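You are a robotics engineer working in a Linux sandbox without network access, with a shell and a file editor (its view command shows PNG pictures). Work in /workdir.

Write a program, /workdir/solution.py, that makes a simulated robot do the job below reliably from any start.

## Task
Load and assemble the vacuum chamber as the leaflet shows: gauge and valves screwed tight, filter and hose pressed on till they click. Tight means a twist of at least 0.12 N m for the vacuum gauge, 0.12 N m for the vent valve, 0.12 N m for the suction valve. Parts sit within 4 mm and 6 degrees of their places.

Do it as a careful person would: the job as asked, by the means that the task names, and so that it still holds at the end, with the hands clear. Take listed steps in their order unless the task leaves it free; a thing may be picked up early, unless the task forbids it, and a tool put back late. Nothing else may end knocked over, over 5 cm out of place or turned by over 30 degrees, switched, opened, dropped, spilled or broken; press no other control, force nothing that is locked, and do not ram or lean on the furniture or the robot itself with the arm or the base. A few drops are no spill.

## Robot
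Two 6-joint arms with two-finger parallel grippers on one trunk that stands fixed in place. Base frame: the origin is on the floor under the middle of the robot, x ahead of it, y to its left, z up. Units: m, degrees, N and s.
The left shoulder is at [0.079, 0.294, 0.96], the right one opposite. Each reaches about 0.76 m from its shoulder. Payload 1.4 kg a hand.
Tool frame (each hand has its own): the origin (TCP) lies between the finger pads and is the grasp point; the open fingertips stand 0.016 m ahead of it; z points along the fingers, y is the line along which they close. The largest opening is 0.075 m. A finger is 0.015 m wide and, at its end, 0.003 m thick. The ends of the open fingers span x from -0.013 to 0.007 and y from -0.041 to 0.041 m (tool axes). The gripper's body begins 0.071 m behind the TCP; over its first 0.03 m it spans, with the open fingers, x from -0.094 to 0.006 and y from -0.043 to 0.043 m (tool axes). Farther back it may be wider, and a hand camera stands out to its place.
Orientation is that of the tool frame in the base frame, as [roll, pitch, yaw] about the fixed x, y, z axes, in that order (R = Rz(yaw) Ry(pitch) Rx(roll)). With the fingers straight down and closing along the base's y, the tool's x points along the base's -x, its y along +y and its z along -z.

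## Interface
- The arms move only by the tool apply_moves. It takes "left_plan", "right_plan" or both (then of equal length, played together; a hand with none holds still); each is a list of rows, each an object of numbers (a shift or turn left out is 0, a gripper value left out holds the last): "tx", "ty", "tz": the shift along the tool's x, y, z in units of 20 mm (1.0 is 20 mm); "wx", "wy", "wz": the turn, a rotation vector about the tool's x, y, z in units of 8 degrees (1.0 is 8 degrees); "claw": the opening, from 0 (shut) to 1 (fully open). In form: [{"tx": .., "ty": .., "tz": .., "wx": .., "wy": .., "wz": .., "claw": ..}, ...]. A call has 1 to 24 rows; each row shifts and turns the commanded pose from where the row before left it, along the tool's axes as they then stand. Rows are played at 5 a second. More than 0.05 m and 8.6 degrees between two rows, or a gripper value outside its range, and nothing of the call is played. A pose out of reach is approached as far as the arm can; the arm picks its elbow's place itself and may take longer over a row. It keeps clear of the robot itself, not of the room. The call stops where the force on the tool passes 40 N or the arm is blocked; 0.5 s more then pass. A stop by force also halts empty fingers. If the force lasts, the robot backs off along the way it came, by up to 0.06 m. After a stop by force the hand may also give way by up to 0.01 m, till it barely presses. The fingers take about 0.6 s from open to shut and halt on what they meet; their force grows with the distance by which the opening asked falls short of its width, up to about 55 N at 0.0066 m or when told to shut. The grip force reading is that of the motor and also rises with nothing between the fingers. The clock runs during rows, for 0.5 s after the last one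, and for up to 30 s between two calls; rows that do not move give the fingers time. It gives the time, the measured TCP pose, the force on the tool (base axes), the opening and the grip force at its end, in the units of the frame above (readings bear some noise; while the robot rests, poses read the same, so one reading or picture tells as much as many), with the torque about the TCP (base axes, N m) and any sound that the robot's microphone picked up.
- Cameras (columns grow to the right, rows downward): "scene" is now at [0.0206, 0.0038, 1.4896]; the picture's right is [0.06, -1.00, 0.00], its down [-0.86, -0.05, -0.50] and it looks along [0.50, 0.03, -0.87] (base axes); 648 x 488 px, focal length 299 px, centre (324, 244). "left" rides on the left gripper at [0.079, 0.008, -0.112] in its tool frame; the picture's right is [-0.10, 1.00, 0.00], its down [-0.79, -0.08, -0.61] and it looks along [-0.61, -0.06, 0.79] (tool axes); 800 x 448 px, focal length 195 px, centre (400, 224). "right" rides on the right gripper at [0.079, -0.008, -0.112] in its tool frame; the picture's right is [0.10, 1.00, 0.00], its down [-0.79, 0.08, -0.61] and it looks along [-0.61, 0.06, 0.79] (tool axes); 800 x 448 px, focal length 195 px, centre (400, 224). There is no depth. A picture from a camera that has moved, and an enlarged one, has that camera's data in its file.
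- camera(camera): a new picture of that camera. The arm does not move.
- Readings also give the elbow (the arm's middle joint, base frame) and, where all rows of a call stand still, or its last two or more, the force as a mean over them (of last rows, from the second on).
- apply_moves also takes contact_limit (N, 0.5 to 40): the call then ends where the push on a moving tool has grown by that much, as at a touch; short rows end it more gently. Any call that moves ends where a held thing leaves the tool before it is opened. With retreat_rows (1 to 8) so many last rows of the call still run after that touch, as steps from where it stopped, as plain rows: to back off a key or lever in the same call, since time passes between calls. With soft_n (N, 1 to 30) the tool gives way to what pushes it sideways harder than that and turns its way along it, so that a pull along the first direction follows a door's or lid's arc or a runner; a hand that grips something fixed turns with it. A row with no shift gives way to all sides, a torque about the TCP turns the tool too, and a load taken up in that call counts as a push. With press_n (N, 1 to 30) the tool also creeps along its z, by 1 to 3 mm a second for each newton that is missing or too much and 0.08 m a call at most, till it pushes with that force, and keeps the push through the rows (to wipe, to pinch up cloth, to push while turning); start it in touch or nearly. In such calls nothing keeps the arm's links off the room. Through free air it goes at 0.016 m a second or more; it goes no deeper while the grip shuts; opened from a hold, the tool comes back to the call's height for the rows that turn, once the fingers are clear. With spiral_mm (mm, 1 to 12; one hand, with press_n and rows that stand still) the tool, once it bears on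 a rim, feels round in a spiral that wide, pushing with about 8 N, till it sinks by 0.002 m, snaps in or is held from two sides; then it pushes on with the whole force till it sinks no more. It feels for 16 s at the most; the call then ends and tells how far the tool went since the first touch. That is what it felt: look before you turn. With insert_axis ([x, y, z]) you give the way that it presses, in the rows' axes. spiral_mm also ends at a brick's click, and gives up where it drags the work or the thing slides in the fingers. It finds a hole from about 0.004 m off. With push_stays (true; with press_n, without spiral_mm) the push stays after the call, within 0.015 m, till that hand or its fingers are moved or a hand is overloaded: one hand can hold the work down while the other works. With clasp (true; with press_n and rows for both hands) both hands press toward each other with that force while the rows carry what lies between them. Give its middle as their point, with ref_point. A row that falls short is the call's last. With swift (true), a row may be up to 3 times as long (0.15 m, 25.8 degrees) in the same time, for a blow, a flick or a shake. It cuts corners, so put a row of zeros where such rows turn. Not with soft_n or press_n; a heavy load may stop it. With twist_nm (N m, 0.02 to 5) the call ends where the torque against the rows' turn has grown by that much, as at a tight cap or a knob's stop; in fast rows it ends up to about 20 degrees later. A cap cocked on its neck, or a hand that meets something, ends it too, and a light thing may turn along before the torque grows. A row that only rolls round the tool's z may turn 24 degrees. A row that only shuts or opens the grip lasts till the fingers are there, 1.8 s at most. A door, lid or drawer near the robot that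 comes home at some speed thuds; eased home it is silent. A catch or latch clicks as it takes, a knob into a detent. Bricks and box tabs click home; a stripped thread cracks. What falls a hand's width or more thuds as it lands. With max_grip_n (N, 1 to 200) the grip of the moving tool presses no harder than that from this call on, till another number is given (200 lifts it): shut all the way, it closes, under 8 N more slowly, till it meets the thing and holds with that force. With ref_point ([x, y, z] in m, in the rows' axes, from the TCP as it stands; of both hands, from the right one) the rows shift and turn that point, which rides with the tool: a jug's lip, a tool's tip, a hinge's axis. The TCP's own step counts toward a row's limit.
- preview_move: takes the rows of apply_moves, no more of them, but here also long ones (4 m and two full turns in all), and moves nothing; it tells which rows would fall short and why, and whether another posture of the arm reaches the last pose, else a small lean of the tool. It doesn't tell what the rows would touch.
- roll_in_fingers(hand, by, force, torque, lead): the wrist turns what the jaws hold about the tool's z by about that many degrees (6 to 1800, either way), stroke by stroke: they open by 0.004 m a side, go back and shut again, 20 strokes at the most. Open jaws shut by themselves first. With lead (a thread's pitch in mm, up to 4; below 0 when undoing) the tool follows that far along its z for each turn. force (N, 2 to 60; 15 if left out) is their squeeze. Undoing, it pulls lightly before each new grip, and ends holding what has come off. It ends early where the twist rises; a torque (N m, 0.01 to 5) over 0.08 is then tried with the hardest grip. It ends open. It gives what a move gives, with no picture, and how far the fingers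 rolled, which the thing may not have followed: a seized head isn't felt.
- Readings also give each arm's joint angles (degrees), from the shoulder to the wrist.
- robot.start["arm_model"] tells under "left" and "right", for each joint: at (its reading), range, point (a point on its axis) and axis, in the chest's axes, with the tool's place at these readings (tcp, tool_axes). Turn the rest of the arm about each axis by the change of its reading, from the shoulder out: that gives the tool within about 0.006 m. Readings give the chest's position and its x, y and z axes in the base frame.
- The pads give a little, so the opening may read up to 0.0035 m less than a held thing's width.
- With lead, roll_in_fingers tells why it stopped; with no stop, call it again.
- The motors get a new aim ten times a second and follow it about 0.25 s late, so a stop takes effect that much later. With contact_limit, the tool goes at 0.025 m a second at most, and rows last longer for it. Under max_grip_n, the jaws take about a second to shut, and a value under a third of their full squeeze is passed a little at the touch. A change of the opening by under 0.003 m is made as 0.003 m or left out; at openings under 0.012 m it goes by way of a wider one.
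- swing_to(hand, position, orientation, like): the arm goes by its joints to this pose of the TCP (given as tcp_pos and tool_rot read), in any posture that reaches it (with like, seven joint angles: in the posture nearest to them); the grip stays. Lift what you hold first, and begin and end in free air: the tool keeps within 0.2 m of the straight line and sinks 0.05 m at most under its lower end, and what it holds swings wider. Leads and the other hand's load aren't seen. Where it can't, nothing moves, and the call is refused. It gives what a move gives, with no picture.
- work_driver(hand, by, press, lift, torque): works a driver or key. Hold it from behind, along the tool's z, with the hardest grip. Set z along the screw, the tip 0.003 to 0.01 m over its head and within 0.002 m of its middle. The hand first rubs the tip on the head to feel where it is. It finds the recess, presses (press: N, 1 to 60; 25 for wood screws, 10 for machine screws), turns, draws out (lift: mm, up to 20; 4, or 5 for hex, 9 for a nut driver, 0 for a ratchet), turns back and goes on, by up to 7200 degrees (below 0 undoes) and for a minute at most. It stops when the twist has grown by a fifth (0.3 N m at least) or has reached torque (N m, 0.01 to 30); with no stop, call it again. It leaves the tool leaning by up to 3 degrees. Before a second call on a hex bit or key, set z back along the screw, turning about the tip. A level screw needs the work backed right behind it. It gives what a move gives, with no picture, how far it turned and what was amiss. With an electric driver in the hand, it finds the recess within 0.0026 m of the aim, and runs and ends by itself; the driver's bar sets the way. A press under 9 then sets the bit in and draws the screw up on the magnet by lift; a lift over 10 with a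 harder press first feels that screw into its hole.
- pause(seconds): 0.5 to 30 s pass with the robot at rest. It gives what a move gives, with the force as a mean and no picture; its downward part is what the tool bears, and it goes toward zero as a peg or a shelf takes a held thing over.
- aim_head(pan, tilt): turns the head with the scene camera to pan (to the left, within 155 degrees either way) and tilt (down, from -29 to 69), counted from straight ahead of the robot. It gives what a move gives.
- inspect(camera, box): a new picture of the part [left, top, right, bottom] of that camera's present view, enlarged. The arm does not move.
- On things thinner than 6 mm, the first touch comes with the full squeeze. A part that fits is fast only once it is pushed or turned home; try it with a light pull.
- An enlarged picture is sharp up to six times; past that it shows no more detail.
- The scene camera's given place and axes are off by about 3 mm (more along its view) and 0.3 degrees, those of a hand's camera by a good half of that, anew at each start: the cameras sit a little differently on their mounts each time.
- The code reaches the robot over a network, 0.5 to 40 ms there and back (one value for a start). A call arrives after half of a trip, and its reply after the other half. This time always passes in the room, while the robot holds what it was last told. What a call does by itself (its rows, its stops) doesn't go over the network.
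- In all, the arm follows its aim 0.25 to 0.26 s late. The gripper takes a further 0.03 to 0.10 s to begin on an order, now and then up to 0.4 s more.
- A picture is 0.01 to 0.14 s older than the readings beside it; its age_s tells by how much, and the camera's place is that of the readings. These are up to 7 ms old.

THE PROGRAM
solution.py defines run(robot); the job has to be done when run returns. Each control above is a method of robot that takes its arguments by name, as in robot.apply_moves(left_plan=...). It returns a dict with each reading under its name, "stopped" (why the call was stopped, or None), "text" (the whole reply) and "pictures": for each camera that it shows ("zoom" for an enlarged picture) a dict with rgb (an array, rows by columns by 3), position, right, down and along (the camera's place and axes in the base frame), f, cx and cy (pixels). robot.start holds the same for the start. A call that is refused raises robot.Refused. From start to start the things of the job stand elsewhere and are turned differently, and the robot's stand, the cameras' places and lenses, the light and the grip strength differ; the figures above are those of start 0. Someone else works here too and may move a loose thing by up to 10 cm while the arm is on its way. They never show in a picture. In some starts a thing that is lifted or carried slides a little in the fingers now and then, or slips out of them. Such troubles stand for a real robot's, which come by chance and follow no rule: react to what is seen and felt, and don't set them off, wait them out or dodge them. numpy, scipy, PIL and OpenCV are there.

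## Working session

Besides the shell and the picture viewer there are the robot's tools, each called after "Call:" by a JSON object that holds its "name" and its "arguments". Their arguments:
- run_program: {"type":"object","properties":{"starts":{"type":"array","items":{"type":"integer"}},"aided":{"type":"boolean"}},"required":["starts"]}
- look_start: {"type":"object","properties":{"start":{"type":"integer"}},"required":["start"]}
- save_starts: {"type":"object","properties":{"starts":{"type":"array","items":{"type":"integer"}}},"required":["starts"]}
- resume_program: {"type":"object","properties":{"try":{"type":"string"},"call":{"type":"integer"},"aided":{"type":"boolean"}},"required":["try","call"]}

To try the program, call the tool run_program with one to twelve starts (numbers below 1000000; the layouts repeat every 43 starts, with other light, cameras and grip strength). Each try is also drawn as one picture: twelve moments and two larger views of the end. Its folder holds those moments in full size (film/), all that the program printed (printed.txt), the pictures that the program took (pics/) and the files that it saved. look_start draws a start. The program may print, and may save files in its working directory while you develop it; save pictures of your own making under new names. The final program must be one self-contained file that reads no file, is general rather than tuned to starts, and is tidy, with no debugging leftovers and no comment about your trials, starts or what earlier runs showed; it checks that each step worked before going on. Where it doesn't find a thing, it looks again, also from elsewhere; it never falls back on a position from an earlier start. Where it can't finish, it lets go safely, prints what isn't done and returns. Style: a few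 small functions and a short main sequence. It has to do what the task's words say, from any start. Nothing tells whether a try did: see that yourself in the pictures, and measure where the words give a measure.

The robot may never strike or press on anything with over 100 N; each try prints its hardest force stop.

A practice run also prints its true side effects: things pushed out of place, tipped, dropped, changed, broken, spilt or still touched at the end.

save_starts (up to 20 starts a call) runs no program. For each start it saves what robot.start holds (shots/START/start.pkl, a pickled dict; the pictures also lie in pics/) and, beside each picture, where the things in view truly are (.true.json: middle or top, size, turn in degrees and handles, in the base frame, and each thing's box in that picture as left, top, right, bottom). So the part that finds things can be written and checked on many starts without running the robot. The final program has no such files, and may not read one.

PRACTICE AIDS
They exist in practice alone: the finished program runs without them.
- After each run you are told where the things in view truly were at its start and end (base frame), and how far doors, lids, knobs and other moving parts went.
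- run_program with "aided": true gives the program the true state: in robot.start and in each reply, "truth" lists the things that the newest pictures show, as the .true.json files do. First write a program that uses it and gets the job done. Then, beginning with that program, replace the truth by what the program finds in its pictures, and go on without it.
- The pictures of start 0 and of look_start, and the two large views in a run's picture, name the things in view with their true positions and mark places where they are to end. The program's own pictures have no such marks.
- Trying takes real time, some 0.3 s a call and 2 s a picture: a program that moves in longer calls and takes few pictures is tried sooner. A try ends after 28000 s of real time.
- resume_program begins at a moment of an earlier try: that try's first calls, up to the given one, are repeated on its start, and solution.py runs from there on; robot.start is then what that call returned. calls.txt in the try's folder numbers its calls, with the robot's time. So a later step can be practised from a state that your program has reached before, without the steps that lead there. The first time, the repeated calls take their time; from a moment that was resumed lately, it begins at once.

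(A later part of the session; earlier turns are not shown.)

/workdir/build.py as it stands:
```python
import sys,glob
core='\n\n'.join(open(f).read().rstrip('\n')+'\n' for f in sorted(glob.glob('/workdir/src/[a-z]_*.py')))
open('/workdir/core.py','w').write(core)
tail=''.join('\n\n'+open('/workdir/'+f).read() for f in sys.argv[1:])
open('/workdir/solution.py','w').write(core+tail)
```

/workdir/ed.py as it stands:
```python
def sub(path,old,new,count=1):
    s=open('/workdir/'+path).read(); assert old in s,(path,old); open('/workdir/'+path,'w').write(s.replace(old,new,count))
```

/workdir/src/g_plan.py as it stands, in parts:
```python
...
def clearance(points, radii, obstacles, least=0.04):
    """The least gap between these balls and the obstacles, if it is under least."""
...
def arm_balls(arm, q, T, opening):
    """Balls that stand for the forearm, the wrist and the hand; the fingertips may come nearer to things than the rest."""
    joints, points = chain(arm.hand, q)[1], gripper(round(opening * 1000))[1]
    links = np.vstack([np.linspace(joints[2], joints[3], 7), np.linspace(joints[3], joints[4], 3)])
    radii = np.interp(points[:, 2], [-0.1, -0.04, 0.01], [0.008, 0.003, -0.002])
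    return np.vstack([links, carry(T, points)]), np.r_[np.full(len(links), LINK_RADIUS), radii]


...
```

```bash
cd /workdir && wc -l src/*.py && cat x5.py hooks.py q10.py && grep -n "touches" src/*.py
```

```text
   196 src/a_base.py
   196 src/c_shapes.py
   174 src/d_fit.py
    56 src/dev.py
    97 src/e_parts.py
   165 src/f_arm.py
   288 src/g_plan.py
   368 src/h_find.py
   303 src/i_job.py
   344 src/j_steps.py
    85 src/k_main.py
  2272 total
MAXT=7; CAP=1900
import sys, time, os, traceback, pickle, glob; sys.path.insert(0,'/workdir/src')
import dev
LOG=None; R=None; B=None; PICS=[]; DEPTH=[0,0]; TAKEN=[]; CASES=("inspect_part","inspect_load","inspect_chamber","sits")
def say(*a):
    global LOG
    if LOG is None: LOG=open('out.txt','a')
    print('[%d %ds]'%(R.n,R.t)+' '*DEPTH[0],*a,file=LOG,flush=True)
def mm(v): return (np.asarray(v)*1000).round(1)
TRUE={'pot':'chamber pot','carrier':'cup carrier','first cup':'silicone cup','second cup':'silicone cup','gasket':'rim gasket','lid':'chamber lid','gauge':'vacuum gauge','filter':'air filter','coupler':'hose coupler','holder':'fittings holder'}
def true_of(part,T=None):
    L=[t for t in (T or R.truth) if t['name']==TRUE.get(part.name,part.name)]
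    return min(L,key=lambda t:length(t['centre']-part.middle) if part.T is not None else 0) if L else None
def mid(p): return carry(p.T,[*p.pivot[:2],p.pivot[2]])
def err(part):
    t=true_of(part); return 'none' if not t or part.T is None else '%s tilt %.0f/%.0f'%(mm(mid(part)-t['centre']),angle(part.axis,UP),t['tilt'])
def txt(r): return ' | '.join(l for l in r['text'].split('\n') if not l.startswith(('left_','right_','chest','head','left joints','right joints','time_s')))
def pose_txt(arm,T): return '%s %s pitch %.0f yaw %.0f'%(arm.hand,mm(T[:3,3]).round(),np.degrees(np.arctan2(-T[2,0],-T[2,2])),wrap(bearing(T[:3,1])-90))
_look=Arm.look
def look(self,points=None):
    p=_look(self,points); PICS.append(p); del PICS[:-3]; TAKEN.append((cv2.imencode('.png',np.uint8(p.rgb),[16,1])[1],p.f,p.centre,p.camera.T)); return p
Arm.look=look
def overlay(tag,parts):
    p=PICS[-1]; blockers=B.blockers(); os_=[Outline(p,b,blockers) for b in parts if b.T is not None]
    name='f%04d_%s.jpg'%(R.n,tag.replace(' ','_')); cv2.imwrite(name,dev.draw(p,os_,gain=min(2.5,110/np.median(p.rgb))),[1,75])
    return '%s %s'%(name,[round(agreement(p,b,blockers),2) for b in parts if b.T is not None])
def traced(name,after=None,quiet=False):
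    f=globals()[name]
    def g(*a,**k):
        t=time.process_time(); names=[getattr(x,'name',getattr(x,'hand','')) for x in a if hasattr(x,'name') or hasattr(x,'hand')]
        if not quiet: say('>',name,*names)
        DEPTH[0]+=1; r=None; case=name in CASES and snapshot((B,a,k,R.truth)); n0=R.n; del TAKEN[:len(TAKEN)*(not DEPTH[1])]; DEPTH[1]+=bool(case)
        try:
            r=f(*a,**k); return r
        except Trouble as e: say('TROUBLE in',name,e); raise
        finally:
            DEPTH[0]-=1; DEPTH[1]-=bool(case)
            if case and not DEPTH[1]: pickle.dump((name,case,TAKEN[:],R.truth),open('case_%04d_%s.pkl'%(R.n,name),'wb'))
            if after:
                try: say('<',name,*names,after(r,*a,**k))
                except Exception as e: say('<',name,'?',repr(e)[:60])
    globals()[name]=g
traced('inspect_part',lambda r,b,a,p:(overlay('part_'+p.name,[p]),err(p)),True)
traced('inspect_load',lambda r,b,a:(overlay('load_'+a.load.name,[a.load]),err(a.load),'w %.1f'%(1000*a.width)),True)
traced('inspect_chamber',lambda r,b,a,p,*k:(overlay('base_'+p.name,[p]+[o for o in b.chamber() if o is not p]),err(p),'yaw %.1f/%s'%(bearing(p.T[:3,0]),(true_of(p) or {}).get('yaw')),a.load and 'rel %s'%mm(carry(inv(p.T),a.load.p))),True)
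def true_rel(a,lid):
    t,l=true_of(a.load),true_of(lid)
    return mm(turn(UP,-bearing(lid.T[:3,0]))@(np.array(t['centre'])-l['centre'])+[0,0,0.0205-a.load.pivot[2]]-stud_of(a.load,0)[:3,3])
traced('inspect_place',lambda r,b,a,p,*k:a.load.name in STUDS and 'foot %s true %s'%(mm(carry(inv(p.T@stud_of(a.load,0)),a.load.p)),true_rel(a,p)),True)
traced('sits',lambda r,b,a,p,base,off,*k:(r,overlay('sits_'+p.name,[p]),err(p),mm((inv(base.T@off)@p.T)[:3,3])),True)
traced('approach',lambda r,*a:'%s cost %.1f open %.0f hold %s -> %s'%(pose_txt(r[0].arm,r[0].part.T@r[0].pose),r[0].cost,1000*r[0].opening,mm(r[0].pose[:3,3]),pose_txt(r[0].arm,r[1]@r[0].pose)))
traced('survey',lambda r,b:' '.join('%s %s'%(p.name[:4],'---' if p.T is None else int(length(mm(flat(p.middle-true_of(p)['centre'])))) if true_of(p) else '?') for p in b.parts.values() if not p.base),True)
traced('search',lambda r,b,pic,ps,*h:' '.join('%s %.2f %s'%(p.name,p.score,err(p)) for p in ps) if len(ps)==1 else '',True)
traced('calibrate',lambda r,b,a:(a.errors[:6].round(1),mm(a.errors[6:9])),True)
traced('best_draw',lambda r,*a:r and (pose_txt(r[0].arm,r[0].part.T@r[0].pose),mm(r[1])))
traced('home_in',lambda r,*a:r,True)
traced('best_stroke',lambda r,*a:(pose_txt(r[0],r[1]),r[2]),True)
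traced('wind',lambda r,arm,s,sw,loose:('at %.0f +%.0f'%(0.86*1080-loose,r[0]),r[1],'w %.1f'%(1000*arm.width),' '.join(STEPS[-8:]),STEPS.clear()),True)
for n in ('pick','lay_down','line_up','draw_out','lift_hose_off','stand_on','take_hold','tighten','clear_hands','put_back','shift_aside','move_roughly','push_home','look_from','true_up','start_thread','lead_hose_away','stand_up'):
    if n in globals(): traced(n)
STEPS=[]
_swing=swing
def swing(arm,T,first,last,press=0.0,**o):
    r=_swing(arm,T,first,last,press,**o)
    if press==STEADY: STEPS.append('%.1f%s/%.2f'%(wrap(bearing(T[:3,1])-bearing(arm.tool[:3,1])-last),'!'*bool(r),arm.reply[arm.hand+'_moment'][2]))
    return r
_line=Arm.line
def line(self,goal,step=0.015,press=0.0,**o):
    r=_line(self,goal,step,press,**o)
    if sys._getframe(1).f_code.co_name=='push_home': say('press',press,'off',mm(self.tool[:3,3]-goal[:3,3]),'deg %.1f'%gap(self.tool,goal)[1],'F',self.reply[self.hand+'_wrist_force'],'w %.1f'%(1000*self.width),r)
    return r
Arm.line=line
_note=Arm.note
def note(self,reply):
    _note(self,reply)
    odd=[l for l in reply.get('text','').split('\n') if l and not l.startswith(('left_','right_','chest','head','left joints','right joints','time_s'))]
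    if R and R.n and odd: say('TEXT',' | '.join(odd)[:160])
    if R and R.t>globals().get('CAP',2000): say('CAP'); raise Stop
Arm.note=note
class Saver(pickle.Pickler):
    def persistent_id(s,o):
        if o is R: return 'robot'
        if isinstance(o,type) and globals().get(o.__name__) is o and o.__module__==Bench.__module__: return o.__name__
class Light(Saver):
    def persistent_id(s,o):
        if isinstance(o,np.ndarray) and o.ndim==3 and o.size>1e5: return 'BIG'
        return Saver.persistent_id(s,o)
BIG=None
def snapshot(x):
    import io
    f=io.BytesIO(); Light(f).dump(x); return f.getvalue()
class Loader(pickle.Unpickler):
    def persistent_load(s,n): return R if n=='robot' else globals()[n]
def save_state(tag):
    for a in B.arms: a.reply={k:v for k,v in a.reply.items() if k!='pictures'}
    Saver(open('state_%d.pkl'%R.n,'wb')).dump((B,tag)); say('STATE',R.n,tag)
def saving(step):
    def g(bench,part):
        save_state(part.name); step(bench,part); say('DONE',part.name)
    g.__name__=step.__name__; return g
class Stop(BaseException): pass
_print=print
def print(*a,**k):
    _print(*a,**k)
    if a and isinstance(a[0],Exception):
        say('MISHAP',a[0],'/'.join(f.name for f in traceback.extract_tb(a[0].__traceback__) if f.name!='g'))
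        if not isinstance(a[0],Trouble): say(traceback.format_exc())
_Bench=Bench.__init__
def _init(self,robot):
    cv2.setNumThreads(1)
    global B
    B=self; _Bench(self,robot)
Bench.__init__=_init
_do_stage=do_stage
TROUBLES=[0]
_clear=clear_hands
def clear_hands(bench):
    TROUBLES[0]+=1
    if TROUBLES[0]>globals().get('MAXT',3): raise Stop
    _clear(bench)
_attempt=attempt
def attempt(bench,step,part):
    save_state(part.name); _attempt(bench,step,part); say('FWD' if step in (bring_forward,draw_pot_off) else 'DONE',part.name,'cpu',round(time.process_time()))
_run=run
def final_truth():
    T=R.camera(camera='scene').get('truth') or []; pot=[t for t in T if t['name']=='chamber pot']
    for t in T:
        if t['name'] in TRUE.values() or 'valve' in t['name']: say('END',t['name'],mm(np.array(t['centre'])-(pot[0]['centre'] if pot else 0)),t['yaw'],t['tilt'])
def load_state(path,call):
    global B
    import io
    f=glob.glob('/workdir/runs/%s/state_%d.pkl'%(path,call))
    if f: B,tag=Loader(open(f[0],'rb')).load()
    else: B,tag=Loader(io.BytesIO(pickle.load(open(glob.glob('/workdir/runs/%s/case_%04d_*.pkl'%(path,call+1))[0],'rb'))[1])).load()[0],None
    now=R.pause(seconds=0.5)
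    for a in B.arms: a.note(now)
    class Fake: start=dict(now,pictures={h:dict(rgb=np.zeros((64,64,3)),f=1,cx=0,cy=0,right=[1,0,0],down=[0,1,0],along=[0,0,1],position=[0,0,0]) for h in SIDE})
    new=Bench.__new__(Bench); _Bench(new,Fake); B.trunk=new.trunk
    for k,v in vars(new).items(): vars(B).setdefault(k,v)
    for a,n in zip(B.arms,new.arms):
        for k,v in vars(n).items(): vars(a).setdefault(k,v)
    for n,p in new.parts.items():
        for k,v in vars(p).items():
            if k in ('holds','squeeze','hover','spare','marks','rests','spins') or k not in vars(B.parts[n]): setattr(B.parts[n],k,v)
    return B,tag
def go_on(bench,tag):
    undone=[n for _,names in STAGES for n in names]; undone=undone[undone.index(tag):]
    for step,names in STAGES:
        names=[n for n in names if n in undone]
        if names:
            if tag not in names and step in (screw_on,fit_gasket): survey(bench)
            do_stage(bench,step,names,undone)
    park(bench)
def run(robot):
    global R
    R=dev.Log(robot); t=time.process_time()
    try:
        if 'RESUME' in globals():
            state=load_state(*RESUME); globals().get('resumed',go_on)(*state)
        else: _run(R)
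    except Stop: pass
    except Exception: say(traceback.format_exc()); print(traceback.format_exc()[-500:])
    say('cpu',round(time.process_time()-t)); final_truth()
from st import *
import dev,time
run='037_start31'; b,tag=state(run,126)
for p in b.parts.values(): p.refuted=[]; p.swivel=0 if p.level else 35
P=pickle.load(open('v/p31.pkl','rb'))
class Rb:
    def camera(s,camera): s.k=1; return {'pictures':{'scene':P[0]}}
    def inspect(s,camera,box): s.k+=1; return {'pictures':{'zoom':P[s.k-1]}}
b.robot=Rb(); pic=scan(b.robot,'scene'); cup=b.parts['second cup']; cup.T=None; cup.score=0
search(b,pic,[cup]); print('table',cup.score); search(b,pic,[cup],perches(cup)); print('perch',cup.score); cup.T=None
ly=lying_cup('second cup'); search(b,pic,[ly]); print(ly.score,ly.middle,angle(ly.axis,UP),bearing(ly.axis),[(t['centre'],t['yaw'],t['tilt']) for t in P[0]['truth'] if t['name']=='silicone cup'])
for a in b.arms: a.lag=np.zeros(6)
G['survey']=lambda b:0; cup.T=None
Arm.grip=lambda s,o,*a:setattr(s,'width',o or 0.0405)

wrap_('hover',lambda b,g:say('hover %s %s cost %.1f yaw %.0f'%(txt(g.arm,g.part.T@g.pose),(g.part.T@g.pose)[:3,3],g.cost,bearing((g.part.T@g.pose)[:3,1]))))
_hi=home_in
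def hi(b,g):
    r=_hi(b,g); T=g.part.T@g.pose; say('home %s %s %s'%(r,gap(g.arm.tool,T),touches(g.arm,T,g.opening,b.obstacles(g.part,b.table)))); T=g.part.resting@g.pose; q=g.arm.posture(T); print(g.part.resting[2,3]-g.part.T[2,3],crowding(g.arm,T,g.opening,b.obstacles(g.part)),touches(g.arm,T,g.opening,b.obstacles(g.part,b.table)),hovers(g.arm,T),[round(clearance(*arm_balls(g.arm,q,T,g.opening),[b.parts['pot']],l),4) for l in (0.008,0.04)]); raise SystemExit
G['home_in']=hi
stand_up(b,cup); print(' '.join(out))
src/g_plan.py:70:def touches(arm, T, opening, obstacles, depth=0.0):
src/i_job.py:117:        if not hovers(arm, T := part.resting @ grasp.pose) or touches(arm, T, grasp.opening, bench.obstacles(part, bench.table)):
src/i_job.py:268:        if touches(arm, holding_at(arm, place), arm.width, bench.obstacles(part), 0.004):
```

```bash
cd /workdir && cat src/g_plan.py
```

```text
# ---------------------------------------------------------------- the workplace, and ways through it

HOVER = 0.04
PARKED = np.array([65, 0, 100, 65, 90, 0.0])


class Bench:
    """The robot, and what it knows of its workplace."""

    def __init__(self, robot):
        self.robot, self.hose, self.spots, self.area, self.misses = robot, Cloud([]), [], None, []
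        self.arms = [Arm(robot, hand) for hand in SIDE]
        self.parts = {part.name: part for part in kit()}
        self.table = Body(frame(p=TABLE * UP), [box('grey', (150, 1000), (-900, 900), (-100, 0))])
        self.trunk = Body(np.eye(4), [box('grey', (-300, 171), (-425, 425), (850, 900)), box('black', (-100, 50), (-60, 60), (900, 1500))])

    def known(self, *without):
        return [part for part in self.parts.values() if part.T is not None and part not in without]

    def obstacles(self, *without):
        return [body for body in (self.trunk, self.table, self.hose, *self.known()) if body not in without]

    def blockers(self, *without):
        return [*self.known(*without), *(body for arm in self.arms for body in arm.bodies())]

    def chamber(self):
        """The pot and what has been put in and on it."""
        return [part for part in self.known() if part.base or part.name == 'pot']

    def shift_chamber(self, shift):
        for part in self.chamber():
            part.T = shifted(part.T, shift)


def clearance(points, radii, obstacles, least=0.04):
    """The least gap between these balls and the obstacles, if it is under least."""
    radii = np.broadcast_to(radii, len(points))
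    for body in obstacles:
        away = points - body.middle
        near = np.einsum('ij,ij->i', away, away) < (body.radius + least + radii) ** 2
        if near.any():
            least = min(least, (body.distance(points[near]) - radii[near]).min())
    return least


def arm_balls(arm, q, T, opening):
    """Balls that stand for the forearm, the wrist and the hand; the fingertips may come nearer to things than the rest."""
    joints, points = chain(arm.hand, q)[1], gripper(round(opening * 1000))[1]
    links = np.vstack([np.linspace(joints[2], joints[3], 7), np.linspace(joints[3], joints[4], 3)])
    radii = np.interp(points[:, 2], [-0.1, -0.04, 0.01], [0.008, 0.003, -0.002])
    return np.vstack([links, carry(T, points)]), np.r_[np.full(len(links), LINK_RADIUS), radii]


def strain(arm, T, height=0.03):
    """How near the arm comes to its limits at the pose T and that high over it; infinite if it can't get there."""
    if T[2, 2] > -0.3 or T[2, 0] < -0.8 or abs(T[2, 1]) > 0.3 or joint_room(q := arm.posture(T)) < 3:
        return np.inf
    over = arm.posture(shifted(T, height * UP))
    room = min(joint_room(q), joint_room(over))
    return np.inf if room < 3 or q[2] < 31 else max(0, 1 - room / 15) + max(0, 0.7 - over[2] / 60) + (angle(T[:3, 2], -UP) / 70) ** 2 + 2 * abs(T[2, 1])


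def crowding(arm, T, opening, obstacles, room=-90):
    """How near the arm comes to things at the pose T; infinite if it would touch them, or a joint has less room. A hand with a load is judged mildly."""
    q = arm.posture(T)
    free = 0 if joint_room(q) < room else clearance(*arm_balls(arm, q, T, opening), obstacles, 0.008)
    return np.inf if free < (0.0005 if arm.load else 0.0025) else 1 - free / 0.008


def touches(arm, T, opening, obstacles, depth=0.0):
    """Whether the pose T is out of reach, or takes the arm deeper than that into a thing."""
    return joint_room(q := arm.posture(T)) < -2 or clearance(*arm_balls(arm, q, T, opening), obstacles) < -depth


class Grasp:
    """A way to hold a part: the tool's pose in the part's frame, and how wide the fingers come and go."""

    def __init__(self, arm, part, pose, width, opening, cost):
        self.arm, self.part, self.pose, self.width, self.opening, self.cost = arm, part, pose, width, opening, cost


def pinches(part):
    """Poses of the tool in the part's frame, each with the width that it pinches and a cost. Dear are those across its ends, and those that show the coupler end on."""
    level = bearing(part.T[2, :3]) if abs(part.axis[2]) < 0.98 else 0
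    for spin in range(0, 360, 15):
        around = spun(np.eye(4), level + spin)
        for pitch, (k, (out, height, width)) in product(LEVEL if part.level else ANY_PITCH, enumerate(part.holds)):
            end_on = part.spare is not None and -55 < pitch < -15
            yield around @ tool_down([0, out / 1000, height / 1000], 0, pitch), width, 0.2 * k + 0.6 * end_on
        for roll in () if part.level else (90, -90):
            yield spun(around @ tool_down(part.pivot[2] * UP, 0, 90), roll), 2000 * part.pivot[2], 0.5


def grasps(bench, part, *without):
    """The ways to take a part as it lies, the best first; those that a hand is close to already are preferred."""
    found, obstacles, resting = [], bench.obstacles(part, *without), part.resting
    for (deep, width, worse), arm in product(pinches(part), bench.arms):
        T = resting @ deep
        effort = worse + strain(arm, T) + 0.5 * (not hovers(arm, T)) + missed_before(bench, T) if T[2, 2] < -0.55 else np.inf
        for back, extra in product((0, 4, 7, 9, 10.5, 12), (24, 13, 7)) if effort < np.inf else ():
            pose, opening = deep @ at(0, 0, -back), min(width + extra, 75) / 1000
            if carry(resting @ pose, FINGERTIP)[:, 2].min() < TABLE + 0.0007 or part.pinched(pose, width):
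                continue
            cost = effort + back / 10 + 8 / extra + crowding(arm, resting @ pose, opening, obstacles)
            if cost < np.inf and clearance(*arm_balls(arm, arm.posture(T), part.T @ pose, opening), [part]) > 0.002:
                found.append(Grasp(arm, part, pose, width / 1000, opening, cost))
                break
    return sorted(found, key=lambda grasp: grasp.cost)


def snatches(bench, part, point, on_hose):
    """Rough grasps that get this point, on the part or on its hose, between the fingertips; the best first."""
    found, obstacles, course = [], bench.obstacles(part, bench.hose), bench.hose.course(point) if on_hose else np.zeros(3)
    for yaw, pitch, roll, arm in product(range(0, 360, 10), range(-40, 51, 10), (0, 11, -11), bench.arms):
        T = tool_down(point, yaw, pitch) @ frame(turn([1, 0, 0], roll))
        T = shifted(T, T[:3, 2] * (TABLE + 0.001 + abs(roll) / 4000 - carry(T, FINGERTIP)[:, 2].min()) / T[2, 2])
        askew = abs(T[:3, 1] @ course)
        if askew < 0.55 and (cost := strain(arm, T) + abs(pitch) / 60 + askew) < np.inf and crowding(arm, T, 0.032, obstacles) < np.inf:
            opening = next((o for o in (0.032, 0.042, 0.054, 0.068) if crowding(arm, T, o, [part, bench.hose]) < 0.5), None)
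            if opening and (cost := cost + 40 * opening + crowding(arm, T, opening, obstacles) + missed_before(bench, T)) < np.inf:
                found.append(Grasp(arm, part, inv(part.T) @ T, opening - 0.009, opening, cost))
    return sorted(found, key=lambda grasp: grasp.cost)[:40]


def missed_before(bench, T):
    return 2 * sum(length(T[:3, 3] - miss[:3, 3]) < 0.02 and abs(T[:3, 1] @ miss[:3, 1]) > 0.9 for miss in bench.misses)


def hovers(arm, T):
    """Whether the tool is over the pose T."""
    return gap(arm.tool, T)[1] < 16 and length(flat(arm.tool[:3, 3] - T[:3, 3])) < 0.035


def best_move(bench, options, goals):
    """The grasp and the goal (one of these poses of the part, each with a cost) that go best together, or None."""
    best, least, goals = None, np.inf, sorted(goals, key=lambda pair: pair[1])
    ups = np.reshape([goal[2, :3] for goal, _ in goals], (-1, 3))
    for grasp in options:
        obstacles, leans = bench.obstacles(grasp.part), ups @ grasp.pose[:3, :3]
        for k in np.flatnonzero((np.abs(leans[:, 1]) < 0.2) & (leans[:, 2] < -0.3)):
            goal, cost = goals[k][0], grasp.cost + goals[k][1]
            if cost < least and (cost := cost + strain(grasp.arm, goal @ grasp.pose, grasp.part.hover[0])) < least:
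                cost += crowding(grasp.arm, goal @ grasp.pose, grasp.width + 0.009, obstacles)
                if cost < least and grasp.part.swivel and goal[2, 3] > TABLE + 0.08:
                    cost += min(1.5, crowding(grasp.arm, yawed(goal, -grasp.part.swivel) @ grasp.pose, grasp.width, obstacles, 3) / 2)
                best, least = ((grasp, goal), cost) if cost < least else (best, least)
    return best


def free_spots(bench, part, near):
    """Spots on the bench with room for the part, each with a cost that grows with its distance from a point. The hose stays on its side of the pot."""
    spots, divide = [], bench.parts['pot'].p[1]
    side = np.sign((bench.hose.points[:, 1] - divide).sum()) * (part.spare is not None)
    for spot in [flat(part.p) + TABLE * UP] * part.level + list(bench.spots):
        room = clearance(carry(frame(p=spot), part.skin), 0, bench.obstacles(part, bench.table), 0.06)
        if room > (0.006 if part.level else 0.03) and side * (spot[1] - divide) > -0.03 and all(length(spot - other) > 0.05 for other, _ in spots):
            spots.append((spot, 30 * (0.06 - room) + 3 * length(spot - near)))
    return spots


def stopovers(bench, part, goals):
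    """Poses on the bench, each with a cost, from which a part is easier to bring to one of the goals."""
    obstacles, (_, height, width), poses = bench.obstacles(part), part.holds[0], []

    def effort(arm, point, yaw, pitch):
        T = tool_down(point, yaw, pitch)
        return min(20, (cost := strain(arm, T)) + (cost < np.inf and crowding(arm, T, (width + 15) / 1000, obstacles)))

    last = {(arm, pitch): min(effort(arm, goals[0][0][:3, 3] + height / 1000 * UP, yaw, pitch) for yaw in range(0, 360, 15))
            for arm in bench.arms for pitch in (25, -50)}
    for spot, cost in free_spots(bench, part, goals[0][0][:3, 3]):
        standing = min(last[arm, 25] + effort(arm, spot + height / 1000 * UP, bearing(spot - shoulder(arm.hand)), 25) for arm in bench.arms)
        for spin in range(0, 360, 15):
            T = frame(turn(UP, spin), spot)
            poses.append((T, cost + standing + (min(gap(T, goal)[1] for goal, _ in goals) / 40 if len(goals) < 3 else 0)))
        for yaw in () if part.level else range(0, 360, 20):
            lying = min(last[arm, -50] + effort(arm, spot + 0.016 * UP, yaw, 40) + abs(wrap(yaw - bearing(spot - shoulder(arm.hand)))) / 90 for arm in bench.arms)
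            for tilt, spin in product(range(part.rests[0], 107, 12), (75, 90, 105, 255, 270, 285) if part.spare else range(0, 360, 15)):
                poses.append((lying_at(part, spot, turn(UP, yaw + 180) @ turn([0, 1, 0], tilt) @ turn(UP, spin)), cost + lying + tilt / 10))
    return poses


def lying_at(part, spot, R):
    return frame(R, flat(spot - R @ part.pivot) + (TABLE + 0.002 - (part.corners @ R[2]).min()) * UP)


def by_stopover(bench, part, options, goals):
    """The best move to a stopover; if possible to one from which a goal is reached in one more."""
    def without(T):
        """The poses unlike T; those that only stand or lie like it are made dearer."""
        return [(other, cost + 0.4 * (abs(other[2, 2] - T[2, 2]) < 0.5)) for other, cost in poses
                if length(other[:3, 3] - T[:3, 3]) > 0.04 or other[:3, 2] @ T[:3, 2] < 0.7 or (part.level and other[:3, 0] @ T[:3, 0] < 0.9)]

    poses, first, here = stopovers(bench, part, goals), None, part.T
    poses = without(here)
    for _ in range(7):
        if (move := best_move(bench, options[:60], poses)) is None:
            break
        first, T = first or move, move[1]
        settled = T[:3, :3] if T[2, 2] > 0.9 else turn(np.cross(UP, T[:3, 2]), part.rests[0] - angle(T[:3, 2], UP)) @ T[:3, :3]
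        part.T = lying_at(part, carry(T, part.pivot), settled)
        onward, part.T = best_move(bench, [grasp for grasp in grasps(bench, part) if grasp.cost < 3.3], goals), here
        if onward:
            return move
        poses = without(T)
    return first


def best_stroke(bench, part, axis):
    """The arm that takes a fitting farthest clockwise round this point in one go, its tool's first pose, and the turn."""
    obstacles, (_, height, width), best = bench.obstacles(part), part.holds[0], (0, None, [])
    for arm, pitch in product(bench.arms, range(0, 56, 5)):
        front, run = bearing(axis - shoulder(arm.hand)), []
        for yaw in range(130, -131, -5):
            T = tool_down(axis + height / 1000 * UP, front + yaw, pitch)
            free = joint_room(q := arm.posture(T)) > 5 and q[2] > 38 and crowding(arm, T, (width + 20) / 1000, obstacles) < 0.3
            run = run + [T] if free else []
            worth = min(5 * len(run), 185) - 1.5 * pitch + 90
            if len(run) > 6 and worth > best[0]:
                best = worth, arm, run
    if not best[1]:
        raise Trouble(f'no arm can turn the {part.name}')
    _, arm, run = best
    return arm, run[max(0, len(run) - 37) // 2], min(180, 5 * len(run) - 5)


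def lifted(arm, T, height, lean):
    """A posture with the tool at that height, drawn in and leaning out (by no more than lean) as far as that needs."""
    outward = unit(flat(T[:3, 3] - shoulder(arm.hand)))
    for k in range(25):
        R = turn(np.cross(outward, UP), min(2.5 * k, lean)) @ T[:3, :3]
        q = arm.posture(frame(R, flat(T[:3, 3]) + height * UP - outward * k * (0.006 if lean < 90 else 0.002)))
        if joint_room(q) > 1.5:
            return q


def route(arm, stations, lean):
    """Postures, a row apart, on the way through these; a load leans by no more than so many degrees."""
    path = []
    for a, b in zip(stations, stations[1:]):
        distance, degrees = gap(arm.pose(a), arm.pose(b))
        n = int(max(distance / 0.036, degrees / 7.5, np.abs(b - a).max() / 7.5)) + 1
        path += list(np.linspace(a, b, n + 1)[1:])
    for k, T in enumerate(map(arm.pose, path[:-1]) if lean < 90 else ()):
        if (over := angle(axis := (T @ arm.held)[:3, 2], UP) - lean) > 0:
            path[k] = arm.posture(frame(turn(np.cross(axis, UP), over) @ T[:3, :3], T[:3, 3]))
    return path if min(map(joint_room, path)) > min(0.5, joint_room(stations[0]) - 1) else None


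def way_free(arm, q, opening, obstacles):
    T = arm.pose(q)
    points, radii = arm_balls(arm, q, T, opening)
    if arm.load:
        points, radii = np.vstack([points, carry(T @ arm.held, arm.load.skin)]), np.r_[radii, np.zeros(len(arm.load.skin))]
    return clearance(points, radii, obstacles)


def travel(bench, arm, goal, opening=None):
    """Takes the tool to the goal, over whatever stands in the way."""
    start, end = arm.posture(arm.tool), arm.posture(goal)
    if start is None or joint_room(end) < 0.5:
        raise Trouble(f'a pose is out of the {arm.hand} arm\'s reach')
    obstacles, wide = bench.obstacles(arm.load), max(arm.width, opening or 0)
    ends = [(arm.pose(q)[:3, 3], way_free(arm, q, wide, obstacles)) for q in (start, end)]
    best, shortfall = None, np.inf
    leans, top = (5, 15, 28) if arm.load and arm.load.level else [90], max(p[2] for p, _ in ends)
    for lean, ahead, rise in product(leans, (0, 0.29), (None, 0, 0.03, 0.06, 0.09, 0.12, 0.16, 0.2)):
        over = [lifted(arm, shifted(T, [max(0, ahead - T[0, 3]), 0, 0]), top + rise, lean) for T in (arm.tool, goal) if rise is not None]
        path = None if any(q is None for q in over) else route(arm, [start, *over, end], lean)
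        if path:
            needs = [min(0.03, *(free + 0.25 * length(arm.pose(q)[:3, 3] - p) - 0.004 for p, free in ends)) for q in path]
            lack = max(need - way_free(arm, q, wide, obstacles) for q, need in zip(path, needs))
            best, shortfall = (path, lack) if lack < shortfall else (best, shortfall)
        if shortfall <= 0:
            break
    if shortfall > 0.02:
        raise Trouble(f'the {arm.hand} arm finds no free way')
    arm.lag = np.zeros(6)
    stopped = arm.play([chain(arm.hand, q)[0] for q in best + best[-1:] * 2], opening)
    if stopped:
        raise Trouble(f'the {arm.hand} arm was stopped: {stopped}')


def park(bench, *arms):
    for arm in arms or bench.arms:
        goal = arm.pose(PARKED * [SIDE[arm.hand], 1, 1, 1, 1, 1])
        if gap(arm.tool, goal)[0] > 0.03:
            travel(bench, arm, goal)
```

```bash
cd /workdir && cat src/i_job.py
```

```text
# ---------------------------------------------------------------- taking and placing

GUESSES = [(None, False), (0, False), (None, True), *((side * tilt, True) for tilt in range(6, 31, 6) for side in (1, -1))]


def inspect_part(bench, arm, part):
    """Measures a loose part with the hand's camera."""
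    picture = arm.look(part.middle + (part.hull - part.middle) * (1 + 0.02 / part.radius))
    blockers, before, middle = bench.blockers(part), part.T, part.middle
    score, T = settle(picture, part, blockers, 8, 10 if part.level else 180), part.T
    for tilts in (part.rests, PROPPED * (not part.level)):
        if tilts and score < (0.45 if part.level else 0.65 if tilts is part.rests else 0.5):
            anew = try_at(picture, part, middle, 0.03, before[2, 3] if part.level else middle[2] - 0.014, blockers, tilts)
            score, T = (anew, part.T) if anew > score else (score, T)
    part.T, part.score = T, score
    if score < 0.33 or (not part.level and agreement(picture, part, blockers) < 0.38):
        part.T, part.score, part.refuted = before, 0, [*part.refuted, middle]
        raise Trouble(f'the {part.name} is not where it was')


def squared(part, held):
    """How a part lies once the fingers have shut. The pads set a small one in their middle, and across or along their line of closing."""
    axis, middle = held[:3, 2], carry(held, part.pivot[2] * UP)
    R = align(axis, axis * ([1, 0, 1] if abs(axis[1]) < 0.7 else [0, 1, 0]))
    return held if part.level else frame(R, middle * [1, 0, 1] - R @ middle) @ held


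def seek_load(picture, part, blockers):
    """Shifts a part in the hand, and rolls a small one, to where it lies best on the picture's edges."""
    start, found = part.T, []
    for spin in range(-40, 41, 8) if len(part.spins) > 1 and not part.level else [0]:
        part.T = spun(start, spin)
        shift, missed = best_shift(picture, [part], blockers, 0, 0.005)
        found.append((missed + abs(spin) / 2000, shifted(part.T, shift)))
    part.T = min(found, key=lambda pair: pair[0])[1]


def fit_load(picture, arm, tilt, moved, blockers):
    """Fits the part in the hand to the picture: with a tilt, tipped by about that much; gives the evidence, and its pose."""
    part = arm.load
    part.T = arm.tool @ frame(turn([0, 1, 0], tilt or 0)) @ arm.held
    if moved:
        seek_load(picture, part, blockers)
    across = unit(np.cross(arm.tool[:3, 1] + 0.01 * arm.tool[:3, 0], part.axis))
    tipping = 5 if part.level else (0.1, 0.1 if tilt is None else 4)
    doubt = spread(tipping, 6 * (len(part.spins) > 1), 3, 3, np.c_[across, np.cross(part.axis, across), part.axis])
    fit(picture, part, doubt, blockers, (8, 4, 2, 1, 0.5) if part.level else (1.5, 1, 0.5))
    return Outline(picture.reduced(part.middle, 8000), part, blockers).evidence(), part.T


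def inspect_load(bench, arm):
    """Measures how the part lies in the fingers: as before or, if that fits clearly better, slid or even tipped."""
    part, found = arm.load, []
    part.T = arm.tool @ arm.held
    picture, blockers = arm.look(part.middle + (part.hull - part.middle) * (1 + 0.006 / part.radius)), bench.blockers(part)
    for tilt, moved in GUESSES[part.level:]:
        evidence, T = fit_load(picture, arm, tilt, moved, blockers)
        found.append((evidence - 0.002 * moved - (0 if tilt is None else 0.015 + 0.001 * abs(tilt)), evidence, T))
        _, evidence, part.T = max(found, key=lambda guess: guess[0])
        clear = agreement(picture, part, blockers)
        if (part.level or len(found) > 1) and (evidence > 0.8 * part.sharp or clear > (0.5 if part.level else 0.62)):
            break
    if clear < 0.3:
        part.T = arm.tool @ arm.held
        raise Trouble(f'the {part.name} has slid in the fingers')
    arm.held, part.sharp = inv(arm.tool) @ part.T, evidence


def inspect_chamber(bench, arm, base, doubt=0.004):
    """Measures the chamber, and most closely this part of it."""
    chamber, keyed = bench.chamber(), len(base.spins) > 1
    picture, blockers = arm.look(np.vstack([part.hull for part in chamber])), bench.blockers()
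    shift, missed = best_shift(picture, chamber, blockers, (TABLE - bench.parts['pot'].p[2]) * (doubt > 0.003) / 2 * UP, doubt)
    if missed > 0.7:
        raise Trouble(f'the {base.name} is not where it was')
    bench.shift_chamber(shift)
    fit(picture, base, spread(0, 700 * doubt * keyed, 0.7, 0.4), blockers, (3, 1.5, 0.8) if keyed else (1, 0.7))
    if keyed and (clear := agreement(picture, base, blockers)) < 0.48:
        before = base.T
        spin_to_fit(picture, base, blockers, 30)
        fit(picture, base, spread(0, 3, 1.5, 1.5), blockers, (4, 2, 0.8))
        base.T = base.T if agreement(picture, base, blockers) > clear + 0.1 else before


def inspect_place(bench, arm, base, doubt=0.004):
    """Measures the part in the hand and the chamber; and for a fitting the lid once more, right where it is to go."""
    inspect_load(bench, arm)
    inspect_chamber(bench, arm, base, doubt)
    if arm.load.name in STUDS:
        stud = stud_of(arm.load, 0)[:3, 3]
        port = Body(base.T, [solid for solid in base.solids if length(flat(solid.corners.mean(0) - stud)) < 0.02])
        picture, blockers = arm.look(np.vstack([port.hull, arm.load.hull])), bench.blockers(*bench.chamber())
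        fit(picture, port, spread(0, 0, 1.5, 1.5), blockers, (4, 2, 1, 0.5))
        bench.shift_chamber((port.p - base.p) * (agreement(picture, port, blockers) > 0.35))


def hover_over(grasp):
    """The tool's pose over a grasp, with the fingertips clear of the part."""
    T = grasp.part.T @ grasp.pose
    return shifted(T, UP * np.clip(grasp.part.hull[:, 2].max() + 0.026 - T[2, 3], 0.025, 0.05))


def hover(bench, grasp):
    park(bench, *(arm for arm in bench.arms if arm is not grasp.arm))
    travel(bench, grasp.arm, grasp.arm.raised(hover_over(grasp), 0.015), grasp.opening)


def home_in(bench, grasp):
    """Centres the hand over a grasp by close looks; tells whether the grasp holds up to them."""
    arm, part = grasp.arm, grasp.part
    for _ in range(3):
        arm.creep(hover_over(grasp), 0.0015)
        before = part.T
        inspect_part(bench, arm, part)
        if len(part.spins) > 1 and not part.level:
            grasp.pose = spun(np.eye(4), bearing((inv(part.T) @ before)[:3, 0])) @ grasp.pose
        if not hovers(arm, T := part.resting @ grasp.pose) or touches(arm, T, grasp.opening, bench.obstacles(part, bench.table)):
            return False
        if gap(part.T, before)[0] < 0.003:
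            break
    return True


def approach(bench, part, choose):
    """Brings a hand over the part, till the grasp that is chosen after a close look is the one that it hovers over; gives that, and its goal."""
    for looks in range(6):
        options = grasps(bench, part)
        at_hand = [grasp for grasp in options if looks > 1 and hovers(grasp.arm, part.T @ grasp.pose)]
        if (move := at_hand and choose(at_hand) or choose(options)) is None:
            raise OutOfReach(f'no hand can take the {part.name} toward its place')
        grasp = move[0]
        if not looks or not hovers(grasp.arm, part.T @ grasp.pose):
            hover(bench, grasp)
            inspect_part(bench, grasp.arm, part)
        elif home_in(bench, grasp):
            return move
    raise Trouble(f'no grasp on the {part.name} holds up to a close look')


def pick(bench, grasp, lift=HOVER):
    arm, part = grasp.arm, grasp.part
    if abs(arm.width - grasp.opening) > 0.003:
        arm.grip(grasp.opening)
    stopped = arm.line(part.T @ grasp.pose, 0.005, contact_limit=12)
    if not stopped or gap(arm.tool, part.T @ grasp.pose)[0] < 0.004:
        arm.grip(0, part.squeeze)
    if abs(arm.width - grasp.width + 0.002) > 0.005:
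        bench.misses.append(part.T @ grasp.pose)
        raise Trouble(f'the fingers missed the {part.name}')
    arm.load, arm.held, part.origin, part.sharp = part, squared(part, inv(arm.tool) @ part.T), part.T, np.inf
    if arm.rise(lift) or arm.width < 0.005:
        raise Trouble(f'the {part.name} did not come up')
    inspect_load(bench, arm)


def let_go(arm, lift=HOVER):
    """Opens the fingers a little and takes them up and away."""
    if arm.load:
        arm.load.T, arm.load = arm.tool @ arm.held, None
    arm.lag = np.zeros(6)
    arm.relax()
    arm.grip(arm.width + 0.012)
    arm.rise(lift)


def from_above(options):
    return min(((grasp, None) for grasp in options), key=lambda move: move[0].cost + 5 * move[0].pose[2, 2], default=None)


def take_hold(bench, part):
    """Grips a part where it stands; gives the arm."""
    grasp, _ = approach(bench, part, from_above)
    pick(bench, grasp, 0)
    return grasp.arm


def lay_down(bench, arm, goal):
    travel(bench, arm, arm.raised(goal @ inv(arm.held), 0.035))
    inspect_load(bench, arm)
    arm.creep(shifted(goal, 0.012 * UP) @ inv(arm.held), 0.002)
    arm.line(shifted(goal, -0.003 * UP) @ inv(arm.held), 0.003)
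    part = arm.load
    let_go(arm)
    part.T = goal


def move_roughly(bench, grasp, goal, lift=HOVER):
    """Grips something without a close look, and takes it to the goal."""
    arm, part, down = grasp.arm, grasp.part, -0.002 * UP
    hover(bench, grasp)
    arm.creep(hover_over(grasp), 0.002)
    for limit in (10, 14):
        if arm.tool[2, 3] > (part.T @ grasp.pose)[2, 3] + 0.003:
            arm.line(shifted(part.T @ grasp.pose, down), 0.005, contact_limit=limit)
    arm.grip(0, 20)
    if not 0.003 < arm.width < 2 * part.radius:
        bench.misses.append(part.T @ grasp.pose)
        raise Trouble(f'the fingers missed the {part.name}')
    arm.load, arm.held, part.origin = part, inv(arm.tool) @ part.T, part.T
    arm.rise(lift)
    travel(bench, arm, arm.raised(goal @ inv(arm.held), lift))
    arm.line(shifted(goal @ inv(arm.held), -down), 0.005, contact_limit=10)
    let_go(arm)


def shift_aside(bench, part, spots, lift=HOVER):
    """Takes a small part anyhow, if need be by its hose, to one of these spots (each with a cost) where it can be gripped well."""
    here, hose = part.T, bench.hose.spaced(part.middle, 0.045, 0.25) if part.spare else []
    ends = [part.middle + share * part.pivot[2] * part.axis for share in (0, 0.7, -0.7)]
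    options = next(filter(None, (snatches(bench, part, point, k >= len(ends)) for k, point in enumerate([*ends, *hose]))), [])
    goals = [(shifted(yawed(here, yaw), flat(spot - part.middle)), cost + abs(yaw) / 60)
             for spot, cost in spots if length(spot - part.middle) > 0.06 for yaw in range(-90, 91, 30)]
    for _ in range(8):
        if (move := best_move(bench, options, goals)) is None:
            break
        part.T = move[1]
        onward, part.T = grasps(bench, part), here
        if len(onward) > 10:
            return move_roughly(bench, *move, lift)
        goals = [(goal, cost) for goal, cost in goals if length(goal[:3, 3] - move[1][:3, 3]) > 0.04]
    raise Trouble(f'no hand can get at the {part.name}')


def as_held(arm):
    return [Grasp(arm, arm.load, inv(arm.held), arm.width, arm.width, 0)]


def fetch(bench, part, goals):
    """Picks a part up, by way of other places if that is needed; gives the arm, and the goal that it can bring the part to."""
    def choose(options):
        return best_move(bench, options, goals) or by_stopover(bench, part, options, goals)

    for _ in range(4):
        grasp, _ = approach(bench, part, choose)
        pick(bench, grasp)
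        arm = grasp.arm
        if (move := choose(as_held(arm))) is None:
            raise Trouble(f'the {part.name} cannot be set down as it is held')
        if any(move[1] is goal for goal, _ in goals):
            return arm, move[1]
        lay_down(bench, arm, move[1])
    raise Trouble(f'the {part.name} comes no nearer to its place')


def bring(bench, part, base, offsets):
    """Fetches a part and holds it over one of these places on the base, each with a cost; gives the arm and the place. A wide part stays aside to clear the view."""
    arm, goal = fetch(bench, part, [(base.T @ offset, cost) for offset, cost in offsets])
    top = arm.raised(goal @ inv(arm.held), part.hover[0])
    asides = [shifted(top, 0.05 * heading(bearing(-top[:3, 0]) + way)) for way in (0, 50, -50, 100, -100) if part.radius > 0.07]
    travel(bench, arm, next((T for T in asides if crowding(arm, T, arm.width, bench.obstacles(part), 3) == 0), top))
    return arm, inv(base.T) @ goal


def holding_at(arm, place, height=0.0, spin=0.0):
    """The tool's pose that has the part in the hand so high over a place. A fitting keeps its turn, but for this spin."""
    place = place if arm.load.level else yawed(upright(arm.tool @ arm.held, place[:3, 3]), spin)
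    return shifted(place, height * UP) @ inv(arm.held)


def line_up(bench, arm, base, offset):
    """Brings the part in the hand exactly over its place, at this offset from the base."""
    part = arm.load
    for k in range(5):
        inspect_place(bench, arm, base, 0.0015 if k else 0.004)
        place = base.T @ offset
        if k and length(flat(part.p - place[:3, 3])) < 0.0007 + 0.0002 * k and angle(part.axis, UP) < 1.5:
            return
        if touches(arm, holding_at(arm, place), arm.width, bench.obstacles(part), 0.004):
            raise Trouble(f'the {part.name} cannot be set down as it is held')
        arm.creep(holding_at(arm, place, part.hover[1]), 0.0008, arm.held[:3, 3])


def any_turn(offset):
    return [(spun(offset, spin), 0) for spin in range(0, 360, 10)]


def sits(bench, arm, part, base, offset, limits=(0.0035, 0.003, 3)):
    """Whether the hand's camera sees a part, which has been let go, in its place: no more aside, too high or tilted than the limits."""
    inspect_chamber(bench, arm, base)
    part.T = base.T @ offset
    picture, blockers = arm.look(part.hull), bench.blockers(part)
    for reaches in ((5, 2.5), (1.5, 0.8)):
        fit(picture, part, spread(3, 10 * (len(part.spins) > 1), 3, 3), blockers, reaches)
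    if agreement(picture, part, blockers) < 0.25:
        raise Trouble(f'the {part.name} is not seen in its place')
    miss = inv(base.T @ offset) @ part.T
    if np.greater([length(miss[:2, 3]), miss[2, 3], angle(miss[:3, 2], UP)], limits).any():
        return False
    part.T = base.T @ offset @ frame(turn(UP, bearing(miss[:3, 0])), flat(carry(miss, 1.5 * part.pivot[2] * UP)))
    return True


def seat(bench, part, base, offsets):
    """Sets a part into one of these places on the base."""
    for _ in range(3):
        arm, offset = bring(bench, part, base, offsets)
        line_up(bench, arm, base, offset)
        arm.line(holding_at(arm, base.T @ offset, -0.002), 0.004)
        let_go(arm, max(part.hover[0] - 0.02, HOVER))
        if sits(bench, arm, part, base, offset):
            part.base = base
            return
    raise Trouble(f'the {part.name} does not sit right')
```

```bash
cd /workdir && python - <<'E'
from ed import sub
sub('src/g_plan.py',"clearance(*arm_balls(arm, q, T, opening), obstacles) < -depth","clearance(*arm_balls(arm, q, T, opening), obstacles, 0) < -depth")
E
sed -i 's/; raise SystemExit$/; return r/' q10.py && python build.py hooks.py x5.py && V=1 timeout 500 python q10.py 2>&1 | tail -30
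```

```text
table 0
perch 0
0.5574400737559462 [ 0.2316 -0.1598  0.7625] 88.88737983999206 91.14968711442035 [([0.376, -0.126, 0.779], 5.0, 0), ([0.233, -0.158, 0.761], 176.0, 86)]
    0 hover r-39 [ 0.2315 -0.159   0.7656] cost 2.4 yaw -179
   10 home True (0.04649372990570655, np.float64(0.0405542700816078)) False
0.0 0.6840719385537706 False True [np.float64(-0.0003), np.float64(-0.0003)]
   10 r-39
   14 ^[ 0.3  -0.24  0.74]
hover r-39 [ 0.2315 -0.159   0.7656] cost 2.4 yaw -179 home True (0.04649372990570655, np.float64(0.0405542700816078)) False r-39 ^[ 0.3  -0.24  0.74]
```

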